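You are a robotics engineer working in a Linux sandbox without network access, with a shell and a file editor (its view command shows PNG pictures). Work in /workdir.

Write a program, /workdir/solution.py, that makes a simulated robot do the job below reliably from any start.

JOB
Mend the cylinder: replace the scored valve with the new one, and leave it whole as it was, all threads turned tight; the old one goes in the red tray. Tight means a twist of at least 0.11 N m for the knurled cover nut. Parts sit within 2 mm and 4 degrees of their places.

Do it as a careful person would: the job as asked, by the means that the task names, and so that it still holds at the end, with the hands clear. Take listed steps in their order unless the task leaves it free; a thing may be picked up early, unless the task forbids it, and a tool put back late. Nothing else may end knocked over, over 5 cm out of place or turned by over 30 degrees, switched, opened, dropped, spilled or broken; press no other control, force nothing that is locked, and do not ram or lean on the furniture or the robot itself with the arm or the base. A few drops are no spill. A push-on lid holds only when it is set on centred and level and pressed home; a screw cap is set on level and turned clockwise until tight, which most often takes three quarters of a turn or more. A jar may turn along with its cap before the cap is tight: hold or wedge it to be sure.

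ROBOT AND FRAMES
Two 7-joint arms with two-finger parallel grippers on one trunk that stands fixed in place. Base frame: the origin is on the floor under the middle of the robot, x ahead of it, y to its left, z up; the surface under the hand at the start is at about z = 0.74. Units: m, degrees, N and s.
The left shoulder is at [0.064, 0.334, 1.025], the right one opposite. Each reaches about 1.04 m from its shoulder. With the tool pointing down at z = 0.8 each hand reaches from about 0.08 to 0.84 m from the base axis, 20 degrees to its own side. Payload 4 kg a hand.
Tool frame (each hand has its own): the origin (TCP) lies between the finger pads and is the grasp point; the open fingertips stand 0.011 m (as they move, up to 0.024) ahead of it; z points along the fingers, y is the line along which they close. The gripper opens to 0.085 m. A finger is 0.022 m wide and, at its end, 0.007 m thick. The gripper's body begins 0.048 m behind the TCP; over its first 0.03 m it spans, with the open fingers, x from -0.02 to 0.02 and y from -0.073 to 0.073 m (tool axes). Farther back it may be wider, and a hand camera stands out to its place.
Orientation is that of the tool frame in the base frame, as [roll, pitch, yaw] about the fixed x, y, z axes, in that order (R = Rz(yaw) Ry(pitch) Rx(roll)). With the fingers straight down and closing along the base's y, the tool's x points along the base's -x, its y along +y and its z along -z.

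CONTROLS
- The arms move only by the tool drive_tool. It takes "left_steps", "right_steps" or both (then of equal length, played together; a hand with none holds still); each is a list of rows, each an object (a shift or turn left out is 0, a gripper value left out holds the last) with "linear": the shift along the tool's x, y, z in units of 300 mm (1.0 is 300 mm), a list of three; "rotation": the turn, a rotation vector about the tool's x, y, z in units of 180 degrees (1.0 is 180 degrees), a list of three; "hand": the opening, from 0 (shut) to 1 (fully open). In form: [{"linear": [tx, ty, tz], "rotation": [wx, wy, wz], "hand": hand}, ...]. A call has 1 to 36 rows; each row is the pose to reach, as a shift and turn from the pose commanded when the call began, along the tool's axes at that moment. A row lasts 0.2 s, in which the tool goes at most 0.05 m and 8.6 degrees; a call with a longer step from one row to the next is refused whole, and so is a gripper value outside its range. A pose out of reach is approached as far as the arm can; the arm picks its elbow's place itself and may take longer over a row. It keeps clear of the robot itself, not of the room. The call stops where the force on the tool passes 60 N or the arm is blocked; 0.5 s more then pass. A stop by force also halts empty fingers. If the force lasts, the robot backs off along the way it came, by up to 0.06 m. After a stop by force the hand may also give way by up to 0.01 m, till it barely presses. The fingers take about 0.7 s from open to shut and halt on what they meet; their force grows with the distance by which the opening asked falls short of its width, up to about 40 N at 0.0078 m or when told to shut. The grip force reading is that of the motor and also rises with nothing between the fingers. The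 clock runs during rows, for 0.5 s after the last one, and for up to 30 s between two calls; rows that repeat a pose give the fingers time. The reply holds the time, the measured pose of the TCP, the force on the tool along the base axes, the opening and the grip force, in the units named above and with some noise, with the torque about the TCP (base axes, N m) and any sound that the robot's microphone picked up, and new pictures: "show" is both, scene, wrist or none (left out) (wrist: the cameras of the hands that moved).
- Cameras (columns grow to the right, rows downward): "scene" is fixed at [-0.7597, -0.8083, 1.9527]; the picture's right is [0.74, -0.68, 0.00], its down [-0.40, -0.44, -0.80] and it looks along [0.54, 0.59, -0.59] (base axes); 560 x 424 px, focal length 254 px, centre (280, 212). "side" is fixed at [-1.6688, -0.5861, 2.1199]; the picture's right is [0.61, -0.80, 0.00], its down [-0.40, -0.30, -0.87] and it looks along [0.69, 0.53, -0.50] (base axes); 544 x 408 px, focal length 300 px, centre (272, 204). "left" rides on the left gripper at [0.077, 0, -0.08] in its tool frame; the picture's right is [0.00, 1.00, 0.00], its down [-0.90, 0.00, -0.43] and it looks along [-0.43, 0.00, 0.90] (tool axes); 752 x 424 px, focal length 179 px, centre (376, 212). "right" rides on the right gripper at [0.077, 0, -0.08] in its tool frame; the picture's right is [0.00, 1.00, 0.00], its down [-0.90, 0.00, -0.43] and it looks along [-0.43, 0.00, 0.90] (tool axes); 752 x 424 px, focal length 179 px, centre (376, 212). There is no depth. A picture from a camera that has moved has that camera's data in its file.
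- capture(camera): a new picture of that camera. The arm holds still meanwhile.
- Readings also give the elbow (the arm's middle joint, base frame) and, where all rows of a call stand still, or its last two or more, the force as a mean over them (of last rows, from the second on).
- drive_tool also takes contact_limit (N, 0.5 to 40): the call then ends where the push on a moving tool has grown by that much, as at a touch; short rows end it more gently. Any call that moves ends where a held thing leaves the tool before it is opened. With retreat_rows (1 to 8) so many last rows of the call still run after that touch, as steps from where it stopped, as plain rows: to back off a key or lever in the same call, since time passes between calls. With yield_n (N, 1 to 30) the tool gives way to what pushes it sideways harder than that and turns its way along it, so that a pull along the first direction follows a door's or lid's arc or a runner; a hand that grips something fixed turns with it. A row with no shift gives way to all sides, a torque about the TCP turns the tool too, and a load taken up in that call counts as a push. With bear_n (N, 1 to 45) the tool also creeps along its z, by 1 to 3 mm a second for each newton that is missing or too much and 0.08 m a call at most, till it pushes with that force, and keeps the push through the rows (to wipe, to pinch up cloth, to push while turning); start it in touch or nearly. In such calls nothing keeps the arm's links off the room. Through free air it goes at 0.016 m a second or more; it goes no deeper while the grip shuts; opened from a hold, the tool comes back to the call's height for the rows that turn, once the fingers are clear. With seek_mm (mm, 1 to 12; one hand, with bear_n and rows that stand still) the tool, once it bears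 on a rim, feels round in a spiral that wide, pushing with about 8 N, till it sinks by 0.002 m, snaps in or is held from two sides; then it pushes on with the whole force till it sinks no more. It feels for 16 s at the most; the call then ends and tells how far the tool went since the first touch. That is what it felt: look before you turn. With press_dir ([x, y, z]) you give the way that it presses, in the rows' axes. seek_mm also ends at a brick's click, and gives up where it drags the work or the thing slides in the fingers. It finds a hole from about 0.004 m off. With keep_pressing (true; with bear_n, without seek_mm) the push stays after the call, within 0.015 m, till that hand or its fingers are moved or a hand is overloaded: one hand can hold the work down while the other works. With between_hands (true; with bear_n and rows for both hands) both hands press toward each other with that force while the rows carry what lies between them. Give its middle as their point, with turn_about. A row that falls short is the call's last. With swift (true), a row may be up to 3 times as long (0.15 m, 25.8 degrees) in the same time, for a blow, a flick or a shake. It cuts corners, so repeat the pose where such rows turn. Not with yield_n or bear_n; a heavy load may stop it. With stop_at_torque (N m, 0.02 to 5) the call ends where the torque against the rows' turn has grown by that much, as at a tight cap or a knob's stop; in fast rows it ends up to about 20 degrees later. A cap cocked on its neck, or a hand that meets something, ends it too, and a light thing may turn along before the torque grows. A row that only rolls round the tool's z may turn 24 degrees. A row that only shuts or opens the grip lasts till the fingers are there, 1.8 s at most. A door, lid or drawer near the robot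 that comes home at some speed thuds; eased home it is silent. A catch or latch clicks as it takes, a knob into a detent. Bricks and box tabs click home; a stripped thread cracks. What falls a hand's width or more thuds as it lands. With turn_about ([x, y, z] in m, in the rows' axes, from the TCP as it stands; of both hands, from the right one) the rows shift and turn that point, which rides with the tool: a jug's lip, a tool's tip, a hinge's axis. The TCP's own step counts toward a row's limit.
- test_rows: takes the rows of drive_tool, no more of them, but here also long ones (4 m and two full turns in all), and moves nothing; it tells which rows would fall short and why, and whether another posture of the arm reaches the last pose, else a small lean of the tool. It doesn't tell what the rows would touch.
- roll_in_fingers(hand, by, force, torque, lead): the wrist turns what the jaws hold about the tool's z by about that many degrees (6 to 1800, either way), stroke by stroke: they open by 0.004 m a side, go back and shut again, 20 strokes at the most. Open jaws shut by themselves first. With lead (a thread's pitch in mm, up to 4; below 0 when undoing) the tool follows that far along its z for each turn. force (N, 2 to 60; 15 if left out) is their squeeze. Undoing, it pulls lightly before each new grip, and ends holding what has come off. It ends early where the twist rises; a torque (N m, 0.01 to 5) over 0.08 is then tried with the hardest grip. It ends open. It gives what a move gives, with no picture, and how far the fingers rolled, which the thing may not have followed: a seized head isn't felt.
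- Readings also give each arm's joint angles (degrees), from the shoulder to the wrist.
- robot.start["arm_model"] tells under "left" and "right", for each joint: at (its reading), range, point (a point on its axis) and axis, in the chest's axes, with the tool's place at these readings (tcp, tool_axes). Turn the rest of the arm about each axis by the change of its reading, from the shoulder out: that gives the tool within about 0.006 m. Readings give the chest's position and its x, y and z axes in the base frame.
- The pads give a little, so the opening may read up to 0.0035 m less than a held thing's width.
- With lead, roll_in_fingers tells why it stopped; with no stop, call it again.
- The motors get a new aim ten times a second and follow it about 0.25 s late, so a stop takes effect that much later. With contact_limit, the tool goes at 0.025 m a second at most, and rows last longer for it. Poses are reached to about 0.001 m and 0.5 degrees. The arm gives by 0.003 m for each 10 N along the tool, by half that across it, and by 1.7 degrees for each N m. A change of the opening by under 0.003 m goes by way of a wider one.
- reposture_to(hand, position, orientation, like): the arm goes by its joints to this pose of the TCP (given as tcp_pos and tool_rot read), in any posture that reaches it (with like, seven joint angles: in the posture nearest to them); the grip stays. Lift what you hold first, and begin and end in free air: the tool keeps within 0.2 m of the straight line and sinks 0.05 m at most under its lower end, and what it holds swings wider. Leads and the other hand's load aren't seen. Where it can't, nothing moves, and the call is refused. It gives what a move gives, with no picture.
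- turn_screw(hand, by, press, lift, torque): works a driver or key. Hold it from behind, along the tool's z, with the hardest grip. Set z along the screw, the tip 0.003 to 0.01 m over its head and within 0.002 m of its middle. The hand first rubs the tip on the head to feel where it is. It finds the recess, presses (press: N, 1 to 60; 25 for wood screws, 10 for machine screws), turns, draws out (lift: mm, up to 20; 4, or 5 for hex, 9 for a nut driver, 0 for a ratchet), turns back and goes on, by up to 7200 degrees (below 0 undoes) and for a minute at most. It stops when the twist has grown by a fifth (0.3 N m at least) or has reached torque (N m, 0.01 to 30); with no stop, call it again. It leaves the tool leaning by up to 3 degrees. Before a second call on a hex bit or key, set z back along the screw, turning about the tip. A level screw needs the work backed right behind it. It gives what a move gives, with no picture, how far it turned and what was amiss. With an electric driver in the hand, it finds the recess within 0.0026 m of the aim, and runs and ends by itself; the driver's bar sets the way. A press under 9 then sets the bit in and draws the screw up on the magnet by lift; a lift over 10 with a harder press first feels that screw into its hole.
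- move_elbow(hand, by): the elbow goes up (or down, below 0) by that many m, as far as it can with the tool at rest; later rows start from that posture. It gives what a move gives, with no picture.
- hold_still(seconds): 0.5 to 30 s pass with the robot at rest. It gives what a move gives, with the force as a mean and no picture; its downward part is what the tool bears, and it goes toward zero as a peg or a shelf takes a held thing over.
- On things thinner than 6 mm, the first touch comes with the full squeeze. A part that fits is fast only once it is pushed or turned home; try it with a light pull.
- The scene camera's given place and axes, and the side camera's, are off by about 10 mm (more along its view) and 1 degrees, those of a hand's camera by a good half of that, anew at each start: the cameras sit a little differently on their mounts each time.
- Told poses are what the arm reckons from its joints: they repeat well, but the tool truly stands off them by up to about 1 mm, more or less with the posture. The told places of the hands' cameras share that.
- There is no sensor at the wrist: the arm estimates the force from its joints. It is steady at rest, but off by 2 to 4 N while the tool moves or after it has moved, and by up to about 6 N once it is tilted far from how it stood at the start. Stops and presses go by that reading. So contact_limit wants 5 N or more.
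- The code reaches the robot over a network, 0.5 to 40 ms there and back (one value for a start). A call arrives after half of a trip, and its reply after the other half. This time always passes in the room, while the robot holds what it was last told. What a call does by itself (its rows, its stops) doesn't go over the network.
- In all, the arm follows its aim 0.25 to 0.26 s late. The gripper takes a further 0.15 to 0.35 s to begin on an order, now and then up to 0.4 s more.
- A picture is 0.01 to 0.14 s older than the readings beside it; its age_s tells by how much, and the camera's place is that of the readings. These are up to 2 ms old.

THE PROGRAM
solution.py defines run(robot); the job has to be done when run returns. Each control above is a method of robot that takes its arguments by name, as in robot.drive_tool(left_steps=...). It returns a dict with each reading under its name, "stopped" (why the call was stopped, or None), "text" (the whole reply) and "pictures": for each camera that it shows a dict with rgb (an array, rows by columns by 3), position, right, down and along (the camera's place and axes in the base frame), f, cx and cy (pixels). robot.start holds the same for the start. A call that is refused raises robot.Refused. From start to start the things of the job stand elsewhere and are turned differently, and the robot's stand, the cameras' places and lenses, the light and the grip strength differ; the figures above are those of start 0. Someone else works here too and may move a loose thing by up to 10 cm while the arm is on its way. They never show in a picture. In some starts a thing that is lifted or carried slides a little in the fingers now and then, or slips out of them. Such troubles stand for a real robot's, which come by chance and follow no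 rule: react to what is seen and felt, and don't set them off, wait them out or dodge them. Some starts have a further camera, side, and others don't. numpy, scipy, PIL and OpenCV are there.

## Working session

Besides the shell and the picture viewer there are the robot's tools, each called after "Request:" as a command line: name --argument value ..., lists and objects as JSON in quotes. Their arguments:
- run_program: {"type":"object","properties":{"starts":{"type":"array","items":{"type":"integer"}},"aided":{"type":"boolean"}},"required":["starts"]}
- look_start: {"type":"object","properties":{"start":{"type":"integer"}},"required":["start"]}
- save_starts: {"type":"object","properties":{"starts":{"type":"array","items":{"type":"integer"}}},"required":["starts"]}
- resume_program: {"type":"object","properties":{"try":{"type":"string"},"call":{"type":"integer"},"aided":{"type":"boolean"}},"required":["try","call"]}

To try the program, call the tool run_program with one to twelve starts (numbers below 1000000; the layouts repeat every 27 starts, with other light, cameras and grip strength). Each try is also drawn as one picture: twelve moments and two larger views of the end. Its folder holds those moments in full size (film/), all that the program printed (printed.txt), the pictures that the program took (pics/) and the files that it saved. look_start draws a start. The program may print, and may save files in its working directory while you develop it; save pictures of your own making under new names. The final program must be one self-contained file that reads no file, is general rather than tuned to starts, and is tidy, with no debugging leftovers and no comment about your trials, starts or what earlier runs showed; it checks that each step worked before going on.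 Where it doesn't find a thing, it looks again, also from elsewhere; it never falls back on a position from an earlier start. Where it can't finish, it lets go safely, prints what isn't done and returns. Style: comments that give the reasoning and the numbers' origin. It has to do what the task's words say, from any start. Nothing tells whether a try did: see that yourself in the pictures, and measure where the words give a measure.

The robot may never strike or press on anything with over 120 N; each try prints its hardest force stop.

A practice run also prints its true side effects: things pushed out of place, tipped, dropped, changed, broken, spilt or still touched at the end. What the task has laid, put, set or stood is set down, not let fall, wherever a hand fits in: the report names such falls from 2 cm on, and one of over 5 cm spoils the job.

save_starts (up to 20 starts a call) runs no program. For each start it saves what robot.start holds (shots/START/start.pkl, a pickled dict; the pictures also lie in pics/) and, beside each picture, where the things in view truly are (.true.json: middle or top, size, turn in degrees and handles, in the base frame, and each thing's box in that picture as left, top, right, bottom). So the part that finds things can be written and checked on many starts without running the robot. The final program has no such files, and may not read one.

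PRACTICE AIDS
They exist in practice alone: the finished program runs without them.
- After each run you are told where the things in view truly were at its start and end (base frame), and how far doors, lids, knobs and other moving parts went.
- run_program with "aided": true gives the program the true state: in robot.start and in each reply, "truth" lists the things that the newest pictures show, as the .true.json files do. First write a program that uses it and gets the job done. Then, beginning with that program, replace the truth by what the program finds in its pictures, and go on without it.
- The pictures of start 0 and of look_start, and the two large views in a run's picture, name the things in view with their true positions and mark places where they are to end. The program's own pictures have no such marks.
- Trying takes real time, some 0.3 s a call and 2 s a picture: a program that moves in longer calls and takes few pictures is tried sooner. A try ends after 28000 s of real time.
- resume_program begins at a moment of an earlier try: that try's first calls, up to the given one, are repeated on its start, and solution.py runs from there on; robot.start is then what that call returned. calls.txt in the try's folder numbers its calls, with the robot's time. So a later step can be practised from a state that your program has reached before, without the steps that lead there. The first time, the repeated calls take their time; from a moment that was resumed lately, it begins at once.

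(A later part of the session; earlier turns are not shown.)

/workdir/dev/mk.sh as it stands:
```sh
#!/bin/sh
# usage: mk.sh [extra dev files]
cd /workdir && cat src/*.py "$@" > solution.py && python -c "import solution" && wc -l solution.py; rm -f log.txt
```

Request:
run_program --starts '[0,1,3,4,6,7,8,9,10,11,15,21]' --aided true

```text
start 0: the program ran to its end; ended at 3074 s after 971 calls; force stops 0; side effects: none; picture: runs/026_start0/film.png
truly, at the start (base frame, m): new valve middle [0.555, -0.319, 0.75], turned -166.0 degrees; steam chest cover middle [0.55, -0.47, 0.847], turned -90.0 degrees; knurled cover nut middle [0.517, -0.428, 0.846], turned -90.0 degrees; knurled cover nut middle [0.584, -0.428, 0.846], turned -90.0 degrees; knurled cover nut middle [0.517, -0.511, 0.846], turned -90.0 degrees; knurled cover nut middle [0.584, -0.511, 0.846], turned -90.0 degrees; worn tray top [0.521, -0.608, 0.744], turned 180.0 degrees; red tray middle [0.521, -0.608, 0.751], turned 180.0 degrees; ashpan middle [0.531, -0.104, 0.766], turned -90.0 degrees
truly, at the end (base frame, m): new valve middle [0.551, -0.475, 0.822], turned -90.0 degrees; steam chest cover middle [0.551, -0.47, 0.847], turned -90.0 degrees; knurled cover nut middle [0.422, -0.427, 0.746], turned -79.0 degrees; knurled cover nut middle [0.494, -0.346, 0.746], turned -82.0 degrees; knurled cover nut middle [0.455, -0.374, 0.746], turned -38.0 degrees; knurled cover nut middle [0.422, -0.514, 0.746], turned -54.0 degrees; scored valve middle [0.499, -0.618, 0.754], turned -105.0 degrees; worn tray top [0.5, -0.616, 0.744], turned -172.0 degrees; red tray middle [0.5, -0.616, 0.751], turned -172.0 degrees; firebar middle [0.474, 0.3, 0.761], turned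 -90.0 degrees; steam chest leaflet middle [0.824, -0.522, 0.873], turned -105.0 degrees; firebar middle [0.496, 0.3, 0.761], turned -90.0 degrees; firebar middle [0.518, 0.3, 0.761], turned -90.0 degrees; firebar middle [0.54, 0.3, 0.761], turned -90.0 degrees; firebar middle [0.562, 0.3, 0.761], turned -90.0 degrees; firebar rest middle [0.551, 0.3, 0.752], turned -90.0 degrees
The scored valve has slipped from the fingers.
The new valve has slipped from the fingers.
The cover has slipped from the fingers.
Done: the new valve is fitted, the four nuts are tight, and the scored valve is in the red tray.

start 1: the program ran to its end; ended at 5161 s after 1982 calls; force stops 0; side effects: none; picture: runs/026_start1/film.png
truly, at the start (base frame, m): new valve middle [0.638, -0.381, 0.75], turned -145.0 degrees; steam chest cover middle [0.6, -0.52, 0.847], turned -90.0 degrees; knurled cover nut middle [0.566, -0.478, 0.846], turned -90.0 degrees; knurled cover nut middle [0.633, -0.479, 0.846], turned -90.0 degrees; knurled cover nut middle [0.567, -0.561, 0.846], turned -90.0 degrees; knurled cover nut middle [0.634, -0.562, 0.846], turned -90.0 degrees; worn tray top [0.474, -0.549, 0.744], turned -169.0 degrees; red tray middle [0.474, -0.549, 0.751], turned -169.0 degrees; steam chest leaflet middle [0.81, -0.527, 0.873], turned -86.0 degrees
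truly, at the end (base frame, m): new valve middle [0.6, -0.525, 0.822], turned -90.0 degrees; steam chest cover middle [0.554, -0.441, 0.789], turned -74.0 degrees; knurled cover nut middle [0.524, -0.632, 0.746], turned 142.0 degrees; knurled cover nut middle [0.576, -0.656, 0.746], turned -158.0 degrees; knurled cover nut middle [0.556, -0.392, 0.746], turned -128.0 degrees; knurled cover nut middle [0.488, -0.444, 0.746], turned -53.0 degrees; worn tray top [0.474, -0.549, 0.744], turned -169.0 degrees; copper fire ring middle [0.733, -0.15, 0.752], turned -90.0 degrees; ashpan middle [0.582, -0.188, 0.766], turned -90.0 degrees; steel fire arch middle [0.716, 0.028, 0.763], turned 0.0 degrees; firebar middle [0.524, 0.25, 0.761], turned -90.0 degrees; firebar middle [0.546, 0.25, 0.761], turned -90.0 degrees; grate leaflet middle [0.935, 0.05, 0.873], turned -90.0 degrees; firebar middle [0.568, 0.25, 0.761], turned -90.0 degrees; firebar middle [0.59, 0.25, 0.761], turned -90.0 degrees; firebar middle [0.612, 0.25, 0.761], turned -90.0 degrees
The new valve has slipped from the fingers.
The new valve has slipped from the fingers.
The new valve has slipped from the fingers.
The cover has slipped from the fingers.
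Stopped: dev: too many recoveries. Not done: loop.

start 3: the program ran to its end; ended at 2639 s after 838 calls; force stops 0; side effects: none; picture: runs/026_start3/film.png
truly, at the start (base frame, m): new valve middle [0.532, -0.282, 0.75], turned -38.0 degrees; steam chest cover middle [0.55, -0.47, 0.847], turned -90.0 degrees; knurled cover nut middle [0.517, -0.428, 0.846], turned -90.0 degrees; knurled cover nut middle [0.584, -0.428, 0.846], turned -90.0 degrees; knurled cover nut middle [0.517, -0.511, 0.846], turned -90.0 degrees; knurled cover nut middle [0.584, -0.511, 0.846], turned -90.0 degrees; worn tray top [0.431, -0.475, 0.744], turned -87.0 degrees; ashpan middle [0.531, -0.104, 0.766], turned -90.0 degrees; copper fire ring middle [0.683, -0.1, 0.752], turned -90.0 degrees; red tray middle [0.431, -0.475, 0.751], turned -87.0 degrees; steel fire arch middle [0.666, 0.078, 0.763], turned 0.0 degrees; damper middle [0.661, 0.172, 0.754], turned -90.0 degrees; steam chest leaflet middle [0.806, -0.523, 0.873], turned -74.0 degrees; grate leaflet middle [0.885, 0.1, 0.873], turned -90.0 degrees
truly, at the end (base frame, m): new valve middle [0.55, -0.475, 0.822], turned -91.0 degrees; steam chest cover middle [0.551, -0.469, 0.847], turned 90.0 degrees; knurled cover nut middle [0.474, -0.582, 0.746], turned 128.0 degrees; knurled cover nut middle [0.527, -0.607, 0.746], turned -173.0 degrees; knurled cover nut middle [0.454, -0.373, 0.746], turned -127.0 degrees; knurled cover nut middle [0.498, -0.343, 0.746], turned -43.0 degrees; scored valve middle [0.43, -0.476, 0.754], turned -90.0 degrees; worn tray top [0.429, -0.472, 0.744], turned -86.0 degrees; red tray middle [0.429, -0.472, 0.751], turned -86.0 degrees; steam chest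 leaflet middle [0.806, -0.523, 0.873], turned -74.0 degrees; firebar middle [0.474, 0.3, 0.761], turned -90.0 degrees; firebar middle [0.496, 0.3, 0.761], turned -90.0 degrees; firebar middle [0.518, 0.3, 0.761], turned -90.0 degrees; firebar middle [0.54, 0.3, 0.761], turned -90.0 degrees; firebar middle [0.562, 0.3, 0.761], turned -90.0 degrees; firebar rest middle [0.551, 0.3, 0.752], turned -90.0 degrees
The cover has slipped from the fingers.
The scored valve has slipped from the fingers.
The new valve has slipped from the fingers.
The new valve has slipped from the fingers.
The new valve has slipped from the fingers.
The new valve has slipped from the fingers.
The cover has slipped from the fingers.
Done: the new valve is fitted, the four nuts are tight, and the scored valve is in the red tray.

start 4: the program ran to its end; ended at 1979 s after 554 calls; force stops 0; side effects: none; picture: runs/026_start4/film.png
truly, at the start (base frame, m): new valve middle [0.654, -0.315, 0.75], turned 71.0 degrees; steam chest cover middle [0.55, -0.47, 0.847], turned -90.0 degrees; knurled cover nut middle [0.517, -0.428, 0.846], turned -90.0 degrees; knurled cover nut middle [0.584, -0.428, 0.846], turned -90.0 degrees; knurled cover nut middle [0.517, -0.511, 0.846], turned -90.0 degrees; knurled cover nut middle [0.584, -0.511, 0.846], turned -90.0 degrees; worn tray top [0.523, -0.606, 0.744], turned -177.0 degrees; ashpan middle [0.531, -0.104, 0.766], turned -90.0 degrees; red tray middle [0.523, -0.606, 0.751], turned -177.0 degrees; copper fire ring middle [0.683, -0.1, 0.752], turned -90.0 degrees; steel fire arch middle [0.666, 0.078, 0.763], turned 0.0 degrees
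truly, at the end (base frame, m): new valve middle [0.606, -0.38, 0.755], turned -10.0 degrees; steam chest cover middle [0.378, -0.594, 0.753], turned -105.0 degrees; knurled cover nut middle [0.422, -0.426, 0.746], turned -79.0 degrees; knurled cover nut middle [0.454, -0.374, 0.746], turned -66.0 degrees; knurled cover nut middle [0.507, -0.341, 0.746], turned -38.0 degrees; knurled cover nut middle [0.422, -0.514, 0.746], turned -68.0 degrees; scored valve middle [0.523, -0.606, 0.754], turned -165.0 degrees; worn tray top [0.523, -0.606, 0.744], turned -177.0 degrees; steam chest leaflet middle [0.838, -0.445, 0.873], turned -99.0 degrees; firebar middle [0.474, 0.3, 0.761], turned -90.0 degrees; firebar middle [0.496, 0.3, 0.761], turned -90.0 degrees; firebar middle [0.518, 0.3, 0.761], turned -90.0 degrees; firebar middle [0.54, 0.3, 0.761], turned -90.0 degrees; firebar middle [0.562, 0.3, 0.761], turned -90.0 degrees; firebar rest middle [0.551, 0.3, 0.752], turned -90.0 degrees; ashpan middle [0.531, -0.104, 0.766], turned -90.0 degrees
The scored valve has slipped from the fingers.
The new valve has slipped from the fingers.
Stopped: the new valve can't be brought to its place. Not done: loop.

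start 6: the program ran to its end; ended at 2520 s after 725 calls; force stops 0; side effects: none; picture: runs/026_start6/film.png
truly, at the start (base frame, m): new valve middle [0.406, -0.558, 0.75], turned -174.0 degrees; steam chest cover middle [0.6, -0.47, 0.847], turned -90.0 degrees; knurled cover nut middle [0.567, -0.428, 0.846], turned -90.0 degrees; knurled cover nut middle [0.634, -0.428, 0.846], turned -90.0 degrees; knurled cover nut middle [0.567, -0.511, 0.846], turned -90.0 degrees; knurled cover nut middle [0.634, -0.511, 0.846], turned -90.0 degrees; worn tray top [0.627, -0.605, 0.744], turned -165.0 degrees; red tray middle [0.627, -0.605, 0.751], turned -165.0 degrees; ashpan middle [0.581, -0.104, 0.766], turned -90.0 degrees; steam chest leaflet middle [0.848, -0.452, 0.873], turned -86.0 degrees
truly, at the end (base frame, m): new valve middle [0.485, -0.421, 0.753], turned -60.0 degrees; steam chest cover middle [0.464, -0.333, 0.753], turned -75.0 degrees; knurled cover nut middle [0.46, -0.423, 0.746], turned -56.0 degrees; knurled cover nut middle [0.505, -0.566, 0.746], turned -95.0 degrees; knurled cover nut middle [0.556, -0.341, 0.746], turned -38.0 degrees; knurled cover nut middle [0.472, -0.513, 0.746], turned -83.0 degrees; scored valve middle [0.629, -0.609, 0.754], turned -75.0 degrees; worn tray top [0.627, -0.605, 0.744], turned -165.0 degrees; steam chest leaflet middle [0.848, -0.452, 0.873], turned -86.0 degrees; red tray middle [0.627, -0.605, 0.751], turned -165.0 degrees; firebar middle [0.524, 0.3, 0.761], turned -90.0 degrees; firebar middle [0.546, 0.3, 0.761], turned -90.0 degrees; firebar middle [0.568, 0.3, 0.761], turned -90.0 degrees; firebar middle [0.59, 0.3, 0.761], turned -90.0 degrees; firebar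 middle [0.612, 0.3, 0.761], turned -90.0 degrees; firebar rest middle [0.601, 0.3, 0.752], turned -90.0 degrees
The cover has slipped from the fingers.
The scored valve has slipped from the fingers.
The new valve has slipped from the fingers.
The new valve has slipped from the fingers.
The new valve has slipped from the fingers.
The new valve has slipped from the fingers.
Stopped: dev: too many recoveries. Not done: loop.

start 7: the program ran to its end; ended at 3462 s after 1097 calls; force stops 0; side effects: none; picture: runs/026_start7/film.png
truly, at the start (base frame, m): new valve middle [0.501, -0.343, 0.75], turned 32.0 degrees; steam chest cover middle [0.55, -0.47, 0.847], turned -90.0 degrees; knurled cover nut middle [0.516, -0.428, 0.846], turned -90.0 degrees; knurled cover nut middle [0.583, -0.429, 0.846], turned -90.0 degrees; knurled cover nut middle [0.517, -0.511, 0.846], turned -90.0 degrees; knurled cover nut middle [0.584, -0.512, 0.846], turned -90.0 degrees; worn tray top [0.477, -0.595, 0.744], turned 149.0 degrees; ashpan middle [0.531, -0.104, 0.766], turned -90.0 degrees; copper fire ring middle [0.683, -0.1, 0.752], turned -90.0 degrees; steel fire arch middle [0.666, 0.078, 0.763], turned 0.0 degrees; red tray middle [0.477, -0.595, 0.751], turned 149.0 degrees; damper middle [0.661, 0.171, 0.754], turned -90.0 degrees; grate leaflet middle [0.885, 0.1, 0.873], turned -90.0 degrees
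truly, at the end (base frame, m): new valve middle [0.512, -0.35, 0.75], turned 30.0 degrees; steam chest cover middle [0.595, -0.305, 0.757], turned 46.0 degrees; knurled cover nut middle [0.414, -0.474, 0.746], turned -97.0 degrees; knurled cover nut middle [0.402, -0.523, 0.746], turned -113.0 degrees; knurled cover nut middle [0.446, -0.382, 0.746], turned -66.0 degrees; knurled cover nut middle [0.422, -0.426, 0.746], turned -53.0 degrees; scored valve middle [0.55, -0.476, 0.822], turned -90.0 degrees; worn tray top [0.477, -0.595, 0.744], turned 149.0 degrees; copper fire ring middle [0.683, -0.1, 0.752], turned -90.0 degrees; ashpan middle [0.531, -0.104, 0.766], turned -90.0 degrees; steel fire arch middle [0.666, 0.078, 0.763], turned 0.0 degrees; firebar middle [0.474, 0.3, 0.761], turned -90.0 degrees; firebar middle [0.496, 0.3, 0.761], turned -90.0 degrees; firebar middle [0.518, 0.3, 0.761], turned -90.0 degrees; grate leaflet middle [0.885, 0.1, 0.873], turned -90.0 degrees; firebar middle [0.54, 0.3, 0.761], turned -90.0 degrees
The cover has slipped from the fingers.
The cover has slipped from the fingers.
Stopped: dev: too many recoveries. Not done: loop.

start 8: the program ran to its end; ended at 1824 s after 583 calls; force stops 0; side effects: none; picture: runs/026_start8/film.png
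truly, at the start (base frame, m): new valve middle [0.644, -0.336, 0.75], turned -136.0 degrees; steam chest cover middle [0.65, -0.47, 0.847], turned -90.0 degrees; knurled cover nut middle [0.617, -0.428, 0.846], turned -90.0 degrees; knurled cover nut middle [0.684, -0.428, 0.846], turned -90.0 degrees; knurled cover nut middle [0.617, -0.511, 0.846], turned -90.0 degrees; knurled cover nut middle [0.684, -0.511, 0.846], turned -90.0 degrees; worn tray top [0.645, -0.645, 0.744], turned -90.0 degrees; red tray middle [0.645, -0.645, 0.751], turned -90.0 degrees; ashpan middle [0.631, -0.104, 0.766], turned -90.0 degrees
truly, at the end (base frame, m): new valve middle [0.644, -0.336, 0.75], turned -136.0 degrees; steam chest cover middle [0.541, -0.463, 0.753], turned -88.0 degrees; knurled cover nut middle [0.522, -0.425, 0.746], turned -98.0 degrees; knurled cover nut middle [0.554, -0.565, 0.746], turned -93.0 degrees; knurled cover nut middle [0.554, -0.374, 0.746], turned -38.0 degrees; knurled cover nut middle [0.523, -0.513, 0.746], turned -53.0 degrees; scored valve middle [0.65, -0.475, 0.822], turned -90.0 degrees; worn tray top [0.645, -0.645, 0.744], turned -90.0 degrees; red tray middle [0.645, -0.645, 0.751], turned -90.0 degrees; firebar middle [0.574, 0.3, 0.761], turned -90.0 degrees; firebar middle [0.596, 0.3, 0.761], turned -90.0 degrees; firebar middle [0.618, 0.3, 0.761], turned -90.0 degrees; firebar middle [0.64, 0.3, 0.761], turned -90.0 degrees; firebar middle [0.662, 0.3, 0.761], turned -90.0 degrees; firebar rest middle [0.651, 0.3, 0.752], turned -90.0 degrees
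The cover has slipped from the fingers.
Stopped: the cover can't be brought to its place. Not done: loop.

start 9: the program ran to its end; ended at 2347 s after 789 calls; force stops 0; side effects: none; picture: runs/026_start9/film.png
truly, at the start (base frame, m): new valve middle [0.39, -0.331, 0.75], turned 42.0 degrees; steam chest cover middle [0.55, -0.47, 0.847], turned -90.0 degrees; knurled cover nut middle [0.516, -0.428, 0.846], turned -90.0 degrees; knurled cover nut middle [0.583, -0.429, 0.846], turned -90.0 degrees; knurled cover nut middle [0.517, -0.511, 0.846], turned -90.0 degrees; knurled cover nut middle [0.584, -0.512, 0.846], turned -90.0 degrees; worn tray top [0.545, -0.645, 0.744], turned -90.0 degrees; red tray middle [0.545, -0.645, 0.751], turned -90.0 degrees; ashpan middle [0.531, -0.104, 0.766], turned -90.0 degrees
truly, at the end (base frame, m): new valve middle [0.55, -0.475, 0.822], turned -90.0 degrees; steam chest cover middle [0.55, -0.47, 0.847], turned -90.0 degrees; knurled cover nut middle [0.423, -0.425, 0.746], turned -87.0 degrees; knurled cover nut middle [0.454, -0.566, 0.746], turned -113.0 degrees; knurled cover nut middle [0.506, -0.341, 0.746], turned -37.0 degrees; knurled cover nut middle [0.421, -0.515, 0.746], turned -68.0 degrees; scored valve middle [0.546, -0.65, 0.754], turned -75.0 degrees; worn tray top [0.545, -0.645, 0.744], turned -90.0 degrees; red tray middle [0.545, -0.645, 0.751], turned -90.0 degrees; firebar middle [0.474, 0.3, 0.761], turned -90.0 degrees; firebar middle [0.496, 0.3, 0.761], turned -90.0 degrees; firebar middle [0.518, 0.3, 0.761], turned -90.0 degrees; firebar middle [0.54, 0.3, 0.761], turned -90.0 degrees; firebar middle [0.562, 0.3, 0.761], turned -90.0 degrees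; steam chest leaflet middle [0.863, -0.392, 0.873], turned -91.0 degrees; firebar rest middle [0.551, 0.3, 0.752], turned -90.0 degrees
The new valve has slipped from the fingers.
The new valve has slipped from the fingers.
The new valve has slipped from the fingers.
The new valve has slipped from the fingers.
The new valve has slipped from the fingers.
The new valve has slipped from the fingers.
Done: the new valve is fitted, the four nuts are tight, and the scored valve is in the red tray.

start 10: the program ran to its end; ended at 4384 s after 1557 calls; force stops 0; side effects: none; picture: runs/026_start10/film.png
truly, at the start (base frame, m): new valve middle [0.568, -0.314, 0.75], turned 12.0 degrees; steam chest cover middle [0.55, -0.47, 0.847], turned -90.0 degrees; knurled cover nut middle [0.517, -0.428, 0.846], turned -90.0 degrees; knurled cover nut middle [0.584, -0.428, 0.846], turned -90.0 degrees; knurled cover nut middle [0.517, -0.511, 0.846], turned -90.0 degrees; knurled cover nut middle [0.584, -0.511, 0.846], turned -90.0 degrees; worn tray top [0.545, -0.645, 0.744], turned -90.0 degrees; ashpan middle [0.531, -0.104, 0.766], turned -90.0 degrees
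truly, at the end (base frame, m): new valve middle [0.55, -0.475, 0.822], turned -90.0 degrees; steam chest cover middle [0.551, -0.47, 0.847], turned -90.0 degrees; knurled cover nut middle [0.393, -0.426, 0.746], turned -57.0 degrees; knurled cover nut middle [0.454, -0.565, 0.746], turned -112.0 degrees; knurled cover nut middle [0.506, -0.341, 0.746], turned -38.0 degrees; knurled cover nut middle [0.422, -0.514, 0.746], turned -68.0 degrees; scored valve middle [0.55, -0.643, 0.754], turned 30.0 degrees; worn tray top [0.545, -0.645, 0.744], turned -90.0 degrees; red tray middle [0.545, -0.645, 0.751], turned -90.0 degrees; firebar middle [0.474, 0.3, 0.761], turned -90.0 degrees; steam chest leaflet middle [0.829, -0.412, 0.873], turned -89.0 degrees; firebar middle [0.496, 0.3, 0.761], turned -90.0 degrees; firebar middle [0.518, 0.3, 0.761], turned -90.0 degrees; firebar middle [0.54, 0.3, 0.761], turned -90.0 degrees; firebar middle [0.562, 0.3, 0.761], turned -90.0 degrees; firebar rest middle [0.551, 0.3, 0.752], turned -90.0 degrees
The cover has slipped from the fingers.
The cover has slipped from the fingers.
The scored valve has slipped from the fingers.
The scored valve has slipped from the fingers.
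The new valve has slipped from the fingers.
The cover has slipped from the fingers.
Done: the new valve is fitted, the four nuts are tight, and the scored valve is in the red tray.

start 11: the program ran to its end; ended at 2361 s after 651 calls; force stops 0; side effects: none; picture: runs/026_start11/film.png
truly, at the start (base frame, m): new valve middle [0.32, -0.547, 0.75], turned 50.0 degrees; steam chest cover middle [0.55, -0.47, 0.847], turned -90.0 degrees; knurled cover nut middle [0.517, -0.428, 0.846], turned -90.0 degrees; knurled cover nut middle [0.584, -0.428, 0.846], turned -90.0 degrees; knurled cover nut middle [0.517, -0.511, 0.846], turned -90.0 degrees; knurled cover nut middle [0.584, -0.511, 0.846], turned -90.0 degrees; worn tray top [0.682, -0.523, 0.744], turned -10.0 degrees; ashpan middle [0.531, -0.104, 0.766], turned -90.0 degrees
truly, at the end (base frame, m): new valve middle [0.555, -0.456, 0.822], turned -89.0 degrees; steam chest cover middle [0.534, -0.649, 0.753], turned -105.0 degrees; knurled cover nut middle [0.422, -0.425, 0.746], turned -79.0 degrees; knurled cover nut middle [0.506, -0.341, 0.746], turned -128.0 degrees; knurled cover nut middle [0.474, -0.581, 0.746], turned 172.0 degrees; knurled cover nut middle [0.402, -0.513, 0.746], turned 109.0 degrees; scored valve middle [0.682, -0.524, 0.754], turned -120.0 degrees; worn tray top [0.682, -0.523, 0.744], turned -10.0 degrees; red tray middle [0.682, -0.523, 0.751], turned -10.0 degrees; firebar middle [0.474, 0.3, 0.761], turned -90.0 degrees; firebar middle [0.496, 0.3, 0.761], turned -90.0 degrees; firebar middle [0.518, 0.3, 0.761], turned -90.0 degrees; firebar middle [0.54, 0.3, 0.761], turned -90.0 degrees; firebar middle [0.562, 0.3, 0.761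], turned -90.0 degrees; steam chest leaflet middle [0.881, -0.44, 0.873], turned -90.0 degrees; firebar rest middle [0.551, 0.3, 0.752], turned -90.0 degrees
The cover has slipped from the fingers.
The new valve has slipped from the fingers.
The new valve has slipped from the fingers.
Stopped: dev: too many recoveries. Not done: loop.

start 15: the program ran to its end; ended at 2265 s after 685 calls; force stops 0; side effects: slide valve scored was dropped, not set down; picture: runs/026_start15/film.png
truly, at the start (base frame, m): new valve middle [0.461, -0.298, 0.75], turned -91.0 degrees; steam chest cover middle [0.55, -0.47, 0.847], turned -90.0 degrees; knurled cover nut middle [0.516, -0.428, 0.846], turned -90.0 degrees; knurled cover nut middle [0.583, -0.429, 0.846], turned -90.0 degrees; knurled cover nut middle [0.517, -0.511, 0.846], turned -90.0 degrees; knurled cover nut middle [0.584, -0.512, 0.846], turned -90.0 degrees; worn tray top [0.424, -0.528, 0.744], turned 12.0 degrees; red tray middle [0.424, -0.528, 0.751], turned 12.0 degrees; ashpan middle [0.531, -0.104, 0.766], turned -90.0 degrees
truly, at the end (base frame, m): new valve middle [0.461, -0.298, 0.75], turned -91.0 degrees; steam chest cover middle [0.454, -0.663, 0.753], turned 180.0 degrees; knurled cover nut middle [0.473, -0.358, 0.746], turned -121.0 degrees; knurled cover nut middle [0.55, -0.335, 0.746], turned 7.0 degrees; knurled cover nut middle [0.519, -0.601, 0.746], turned -143.0 degrees; knurled cover nut middle [0.422, -0.426, 0.746], turned -38.0 degrees; scored valve middle [0.495, -0.506, 0.766], turned -80.0 degrees; worn tray top [0.424, -0.528, 0.744], turned 12.0 degrees; red tray middle [0.424, -0.528, 0.751], turned 12.0 degrees; steam chest leaflet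 middle [0.815, -0.477, 0.873], turned -72.0 degrees; firebar middle [0.474, 0.3, 0.761], turned -90.0 degrees; firebar middle [0.496, 0.3, 0.761], turned -90.0 degrees; firebar middle [0.518, 0.3, 0.761], turned -90.0 degrees; firebar middle [0.54, 0.3, 0.761], turned -90.0 degrees; firebar middle [0.562, 0.3, 0.761], turned -90.0 degrees; firebar rest middle [0.551, 0.3, 0.752], turned -90.0 degrees
Nut 2 has slipped from the fingers.
The scored valve has slipped from the fingers.
Stopped: the scored valve can't be brought to its place. Not done: loop.

start 21: the program ran to its end; ended at 2692 s after 823 calls; force stops 0; side effects: none; picture: runs/026_start21/film.png
truly, at the start (base frame, m): new valve middle [0.434, -0.305, 0.75], turned 18.0 degrees; steam chest cover middle [0.55, -0.47, 0.847], turned -90.0 degrees; knurled cover nut middle [0.516, -0.428, 0.846], turned -90.0 degrees; knurled cover nut middle [0.583, -0.429, 0.846], turned -90.0 degrees; knurled cover nut middle [0.517, -0.511, 0.846], turned -90.0 degrees; knurled cover nut middle [0.584, -0.512, 0.846], turned -90.0 degrees; worn tray top [0.415, -0.508, 0.744], turned -91.0 degrees; red tray middle [0.415, -0.508, 0.751], turned -91.0 degrees; steam chest leaflet middle [0.763, -0.604, 0.873], turned -85.0 degrees; ashpan middle [0.531, -0.104, 0.766], turned -90.0 degrees
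truly, at the end (base frame, m): new valve middle [0.55, -0.475, 0.822], turned -90.0 degrees; steam chest cover middle [0.551, -0.47, 0.847], turned -90.0 degrees; knurled cover nut middle [0.475, -0.358, 0.746], turned -69.0 degrees; knurled cover nut middle [0.522, -0.304, 0.747], turned 173.0 degrees; knurled cover nut middle [0.508, -0.598, 0.746], turned 156.0 degrees; knurled cover nut middle [0.439, -0.394, 0.746], turned -16.0 degrees; scored valve middle [0.416, -0.509, 0.754], turned -75.0 degrees; worn tray top [0.415, -0.508, 0.744], turned -91.0 degrees; red tray middle [0.415, -0.508, 0.751], turned -91.0 degrees; steam chest leaflet middle [0.763, -0.604, 0.873], turned -85.0 degrees; firebar middle [0.474, 0.3, 0.761], turned -90.0 degrees; firebar middle [0.496, 0.3, 0.761], turned -90.0 degrees; firebar middle [0.518, 0.3, 0.761], turned -90.0 degrees; firebar middle [0.54, 0.3, 0.761], turned -90.0 degrees; firebar middle [0.562, 0.3, 0.761], turned -90.0 degrees; firebar rest middle [0.551, 0.3, 0.752], turned -90.0 degrees
The scored valve has slipped from the fingers.
The new valve has slipped from the fingers.
The new valve has slipped from the fingers.
The new valve has slipped from the fingers.
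The new valve has slipped from the fingers.
The cover has slipped from the fingers.
Done: the new valve is fitted, the four nuts are tight, and the scored valve is in the red tray.
```

```bash
cd /workdir; dev/mk.sh; nproc; uptime; for d in runs/026_*; do echo $d $(stat -c %y $d/log.txt | cut -c12-19) $(tail -1 $d/log.txt) $(grep -c INJECT $d/log.txt) $(grep -c "^ *CYCLE" $d/log.txt); done; python dev/rec.py 026 | cut -c1-210
```

```text
1342 solution.py
2
 06:35:06 up 16:31,  0 users,  load average: 0.23, 0.21, 0.38
runs/026_start0 05:23:08 cpu 2091.699333675 3 4
runs/026_start1 06:30:42 cpu 3631.377926616 4 5
runs/026_start10 05:50:35 cpu 2509.976987905 4 4
runs/026_start11 05:02:30 cpu 1660.160214704 3 3
runs/026_start15 04:22:40 cpu 968.572565946 2 1
runs/026_start21 05:05:17 cpu 1598.900492271 4 6
runs/026_start3 05:02:38 cpu 1520.713891369 6 6
runs/026_start4 04:06:49 cpu 811.846457697 2 2
runs/026_start6 05:08:12 cpu 1841.078361324 5 4
runs/026_start7 05:28:33 cpu 2301.745298432 1 0
runs/026_start8 03:09:38 cpu 135.258664715 1 0
runs/026_start9 04:31:02 cpu 1054.376353058 6 10
== 026_start0
372 #173 score ([549, -481, 835], -94.0, 50) | <533.8 -561.6 769.5 y-177.2 t62.7> 0.29 <569.6 -542.6 785.5 y91.6 t162.4> 0.30 <550.2 -484.2 826.8 y-97.0 t43.4> 0.30 <527.4 -544.2 777.5 y-178.9 t175.2> 0.32 <560
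745 #328 score ([549, -481, 835], -94.0, 50) | <537.6 -165.4 759.4 y5.0 t102.0> 0.26 <531.6 -555.9 781.1 y-75.2 t107.1> 0.30 <538.3 -485.7 835.9 y88.0 t173.0> 0.29 <558.8 -449.2 839.1 y-179.5 t158.9> 0.21 <560.
1591 #693 score ([351, -477, 750], -120.0, 0) | <351.9 -474.4 740.2 y-120.1 t0.0> 0.47
1783 #761 new v ([562, -292, 750], 37.0, 180) | <559.7 -292.6 760.8 y36.7 t178.2> 0.43
1967 #872 new v ([388, -252, 750], 90.0, 0) | <387.6 -254.4 740.2 y90.0 t0.0> 0.48
2154 #941 cover ([550, -469, 847], -90.0, 0) | <549.7 -468.8 834.5 y-90.0 t0.0> 0.51
{'score([549, -481, 835], -94.0, 50)': 3}
== 026_start1
434 #196 new v ([628, -418, 750], -148.0, 0) | <629.9 -416.3 740.5 y-148.2 t0.0> 0.48
679 #306 new v ([602, -519, 826], 94.0, 124) | <610.7 -521.2 831.3 y93.0 t123.5> 0.41
875 #439 new v ([503, -765, 750], -23.0, 0) | <500.0 -763.9 740.5 y-22.6 t0.0> 0.42
1056 #503 new v ([599, -381, 750], -127.0, 180) | <599.9 -379.2 761.3 y-126.5 t177.1> 0.47
1250 #625 new v ([449, -704, 750], 136.0, 0) | <450.4 -705.5 740.5 y135.6 t0.0> 0.48
1432 #693 cover ([554, -441, 789], -74.0, 65) | <492.2 -545.1 755.4 y-79.0 t0.0> 0.34 None 0.00 None 0.00 <732.3 -171.1 795.8 y87.9 t153.6> 0.34 <609.5 -515.6 866.7 y-90.9 t177.2> 0.27 <587.3 -174.8 772.0 y-90.
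1799 #840 cover ([554, -441, 789], -74.0, 65) | <734.4 -133.8 765.7 y-89.6 t176.6> 0.34 <735.1 -161.3 766.9 y-89.0 t177.5> 0.37 <586.4 -175.9 768.4 y-89.1 t176.9> 0.43 <731.8 -181.4 742.8 y0.1 t3.5> 0.29 <608.9
{'cover([554, -441, 789], -74.0, 65)': 8}
== 026_start10
335 #159 cover ([378, -428, 753], -85.0, 180) | <377.6 -427.7 766.3 y-84.8 t179.7> 0.53
506 #270 cover ([455, -406, 753], -84.0, 180) | <454.8 -406.4 766.6 y-84.3 t179.7> 0.63
723 #408 cover ([374, -225, 753], 91.0, 0) | <380.6 -268.0 767.9 y84.9 t156.4> 0.12 <683.4 -126.9 768.3 y89.1 t163.8> 0.29 <525.0 -127.1 766.9 y88.0 t164.4> 0.35 <569.0 -464.2 827.7 y0.5 t0.0> 0.28 <374.2 -225.
1181 #604 score ([549, -463, 822], 92.0, 180) | <549.6 -466.8 832.8 y92.9 t178.8> 0.31 <561.9 -538.2 749.1 y-2.3 t16.3> 0.23 <549.6 -472.2 835.4 y-86.2 t171.9> 0.25 <551.2 -538.4 794.1 y-6.5 t96.6> 0.35
1428 #720 score ([549, -463, 822], 92.0, 180) | <549.2 -465.3 834.8 y93.3 t179.0> 0.33 <532.2 -167.7 749.2 y178.1 t20.0> 0.15 <548.8 -470.2 833.4 y-89.7 t174.3> 0.27 <550.6 -539.6 794.2 y8.7 t96.2> 0.34
1870 #956 score ([330, -628, 750], -72.0, 180) | <327.9 -624.1 759.6 y-71.8 t174.0> 0.38
2084 #1086 score ([355, -587, 750], 46.0, 0) | <353.2 -589.3 740.5 y46.7 t0.0> 0.43
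2291 #1171 new v ([529, -374, 750], -165.0, 0) | <531.3 -373.4 740.5 y-164.4 t0.0> 0.40
2443 #1238 new v ([529, -374, 750], -165.0, 0) | <531.5 -373.5 740.5 y-164.3 t0.0> 0.40
2870 #1434 cover ([550, -470, 847], -90.0, 0) | <550.1 -469.7 834.4 y-89.9 t0.0> 0.44 None 0.00 None 0.00 <684.6 -125.7 770.6 y89.4 t165.7> 0.28 <537.7 -126.4 767.1 y-90.0 t178.4> 0.34 <525.2 -127.3 766.1 y-91.
{'score([549, -463, 822], 92.0, 180)': 3, 'new v([529, -374, 750], -165.0, 0)': 3}
== 026_start11
339 #164 cover ([550, -469, 847], -90.0, 0) | <550.5 -468.9 834.6 y-89.7 t0.0> 0.48 <665.4 -520.4 756.0 y79.8 t0.0> 0.28 <554.6 -456.5 854.1 y-90.0 t155.8> 0.25 <686.1 -131.4 785.3 y-178.1 t152.5> 0.37 <530.6 -
765 #320 new v ([401, -549, 750], 133.0, 0) | <402.9 -550.1 740.1 y133.2 t0.0> 0.38
917 #373 new v ([552, -459, 822], -98.0, 180) | <553.3 -453.8 835.5 y-98.6 t175.0> 0.51
1012 #411 new v ([550, -458, 822], -100.0, 180) | <551.6 -453.0 835.0 y-100.9 t174.8> 0.50
1110 #445 new v ([553, -459, 822], -99.0, 180) | <554.4 -454.1 834.5 y-99.8 t175.1> 0.52
1202 #476 new v ([555, -457, 822], -94.0, 180) | <555.6 -451.4 834.2 y-94.5 t176.6> 0.47
1300 #513 new v ([555, -456, 822], -89.0, 180) | <555.1 -451.1 834.0 y-90.0 t177.7> 0.46
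1394 #545 new v ([556, -456, 822], -89.0, 180) | <555.9 -451.7 835.0 y-90.4 t166.1> 0.47
1491 #580 new v ([556, -456, 822], -89.0, 180) | <555.9 -451.1 834.4 y-90.3 t177.2> 0.47
1588 #617 new v ([555, -456, 822], -89.0, 180) | <555.3 -451.2 834.0 y-89.6 t176.2> 0.44
{}
== 026_start15
437 #195 cover ([550, -470, 847], -90.0, 0) | <548.9 -470.2 833.7 y-90.1 t0.0> 0.48 <434.5 -535.1 766.3 y12.5 t151.6> 0.38 None 0.00 <679.5 -124.0 768.6 y-91.6 t157.2> 0.34 <532.2 -133.7 765.4 y178.5 t163.5> 0.
779 #330 score ([495, -506, 766], -80.0, 29) | <525.7 -182.6 764.1 y-178.9 t95.6> 0.22 None 0.00 <546.1 -482.8 828.4 y178.9 t106.4> 0.23 <530.0 -544.8 784.4 y86.0 t144.3> 0.25 <551.4 -468.0 828.7 y90.0 t175.6> 
{}
== 026_start21
363 #165 score ([515, -486, 844], -93.0, 0) | <572.4 -544.3 774.7 y0.4 t158.8> 0.30 <508.4 -180.4 765.2 y-174.7 t105.5> 0.16 <515.3 -484.0 833.8 y-92.2 t0.0> 0.33 <570.8 -542.6 773.5 y9.8 t155.6> 0.31 <529.3 -5
837 #345 new v ([456, -270, 750], -17.0, 0) | <453.5 -269.8 739.9 y-16.0 t0.0> 0.33
1050 #429 new v ([556, -331, 753], 53.0, 110) | <546.9 -327.6 756.6 y54.2 t109.2> 0.35
1153 #466 new v ([540, -371, 753], 40.0, 110) | <531.5 -365.9 757.6 y41.9 t110.2> 0.36
1327 #572 new v ([384, -691, 750], -55.0, 180) | <382.2 -688.7 761.0 y-54.5 t175.4> 0.33
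1472 #650 new v ([436, -635, 750], 45.0, 0) | <434.5 -636.8 739.9 y45.8 t0.0> 0.35
1654 #718 cover ([550, -470, 847], -90.0, 0) | <549.9 -469.7 834.0 y-89.6 t0.0> 0.47 <334.8 -497.0 767.0 y-92.2 t142.0> 0.15 <416.4 -491.3 756.6 y-1.5 t0.0> 0.31 <549.9 -469.7 834.4 y-89.6 t0.0> 0.49 <532.8 -13
{}
== 026_start3
330 #152 cover ([540, -480, 854], -89.0, 17) | None 0.00 None 0.00 <537.5 -483.2 841.7 y-89.2 t17.0> 0.61
579 #255 score ([550, -475, 822], -89.0, 0) | <549.7 -472.8 812.0 y-88.6 t0.0> 0.40
738 #308 new v ([550, -476, 822], -91.0, 0) | <549.4 -473.2 811.2 y-90.6 t0.0> 0.50
861 #345 new v ([480, -260, 750], 133.0, 180) | <482.2 -262.5 760.6 y131.3 t175.0> 0.40
1019 #432 new v ([386, -216, 750], -90.0, 0) | <386.1 -214.4 739.9 y-90.0 t0.0> 0.44
1201 #500 new v ([564, -209, 753], 106.0, 110) | <574.0 -207.9 755.9 y103.3 t108.3> 0.35
1329 #556 new v ([552, -277, 753], 135.0, 110) | <560.2 -272.2 755.6 y133.3 t109.0> 0.37
1482 #641 new v ([387, -261, 750], 3.0, 0) | <384.0 -260.7 739.9 y3.5 t0.0> 0.44
1666 #706 cover ([468, -651, 753], 41.0, 180) | <467.5 -650.4 766.1 y40.9 t179.7> 0.64
1819 #791 cover ([445, -725, 753], 44.0, 0) | <443.9 -724.9 739.9 y44.4 t0.0> 0.61
{}
== 026_start4
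366 #171 score ([550, -476, 822], -90.0, 0) | <549.9 -473.4 810.1 y-90.7 t0.0> 0.35
524 #224 new v ([603, -397, 760], -23.0, 0) | <600.1 -395.3 750.9 y-22.6 t0.0> 0.37
848 #416 new v ([603, -397, 760], -23.0, 0) | <600.1 -395.3 750.6 y-22.4 t0.0> 0.34
1095 #528 new v ([606, -380, 755], -10.0, 23) | <601.8 -383.1 745.8 y-9.3 t22.4> 0.37
{'new v([603, -397, 760], -23.0, 0)': 3}
== 026_start6
327 #153 cover ([601, -470, 847], -90.0, 0) | <600.9 -469.8 834.7 y-89.9 t0.0> 0.50
448 #194 score ([600, -475, 822], -90.0, 0) | <600.2 -473.0 812.5 y-89.7 t0.0> 0.38
607 #248 new v ([371, -544, 750], -119.0, 180) | <373.0 -541.3 760.4 y-117.9 t175.2> 0.36
766 #340 new v ([415, -428, 750], -105.0, 0) | <416.0 -425.0 740.4 y-104.2 t0.0> 0.36
923 #394 new v ([600, -476, 822], -90.0, 0) | <599.6 -472.8 812.3 y-89.4 t0.0> 0.44
1065 #440 new v ([485, -421, 753], -60.0, 110) | <602.2 -456.9 837.6 y-90.0 t156.8> 0.27
1153 #468 new v ([485, -421, 753], -60.0, 110) | None 0.00 <591.7 -449.3 832.8 y-0.6 t166.6> 0.31
{'new v([485, -421, 753], -60.0, 110)': 8}
== 026_start7
331 #157 cover ([493, -306, 753], 39.0, 180) | <492.4 -306.4 766.1 y38.9 t179.8> 0.56
432 #196 cover ([491, -306, 753], 39.0, 180) | <491.2 -306.1 766.1 y38.7 t179.8> 0.56
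544 #248 cover ([591, -303, 757], 46.0, 146) | <524.2 -126.7 765.4 y88.7 t164.4> 0.39 <685.1 -131.8 764.5 y-178.8 t159.4> 0.39 <529.8 -134.1 765.1 y1.1 t173.3> 0.41 <556.9 -462.8 857.5 y-91.3 t170.6> 0.28 <535.
915 #391 cover ([591, -303, 757], 46.0, 146) | <679.3 -70.3 763.6 y-179.9 t161.2> 0.37 <678.9 -131.4 765.4 y179.0 t159.0> 0.38 None 0.00 <557.2 -462.6 858.6 y-90.4 t171.9> 0.27 <556.9 -467.0 862.5 y-89.5 t176.3
1994 #889 cover ([594, -305, 757], 46.0, 146) | <685.1 -131.3 764.6 y-178.4 t158.9> 0.37 <529.6 -134.6 764.7 y1.1 t172.6> 0.44 <529.8 -135.1 764.1 y0.7 t175.9> 0.43 <598.6 -309.9 767.6 y46.1 t145.8> 0.64
2219 #978 cover ([595, -305, 757], 46.0, 146) | <685.2 -132.1 764.1 y-178.5 t159.4> 0.37 <529.6 -135.2 763.3 y0.7 t174.0> 0.43 <529.6 -135.0 765.0 y0.7 t174.4> 0.43 None 0.00 <685.7 -131.7 764.0 y-178.8 t157.9>
{'cover([591, -303, 757], 46.0, 146)': 4}
== 026_start8
329 #155 cover ([541, -463, 753], -88.0, 180) | <541.2 -461.5 766.2 y-87.9 t179.6> 0.65
{}
== 026_start9
440 #199 new v ([450, -387, 750], -7.0, 0) | <448.0 -385.9 740.1 y-6.7 t0.0> 0.36
672 #297 new v ([547, -471, 829], -118.0, 32) | <553.0 -470.2 820.4 y-118.1 t29.6> 0.46
908 #398 new v ([550, -475, 822], -90.0, 0) | <550.3 -471.2 812.1 y-89.5 t0.0> 0.44
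1100 #466 new v ([550, -475, 822], -91.0, 0) | <550.0 -471.7 812.8 y-90.6 t0.0> 0.46
1232 #512 new v ([551, -463, 825], -90.0, 110) | <561.2 -459.3 828.6 y-88.0 t108.9> 0.45
1370 #581 new v ([418, -348, 750], 167.0, 0) | <420.8 -348.0 740.1 y167.1 t0.0> 0.32
1548 #646 new v ([469, -442, 753], -115.0, 19) | <471.3 -434.8 746.3 y-115.0 t23.8> 0.36
{}
```

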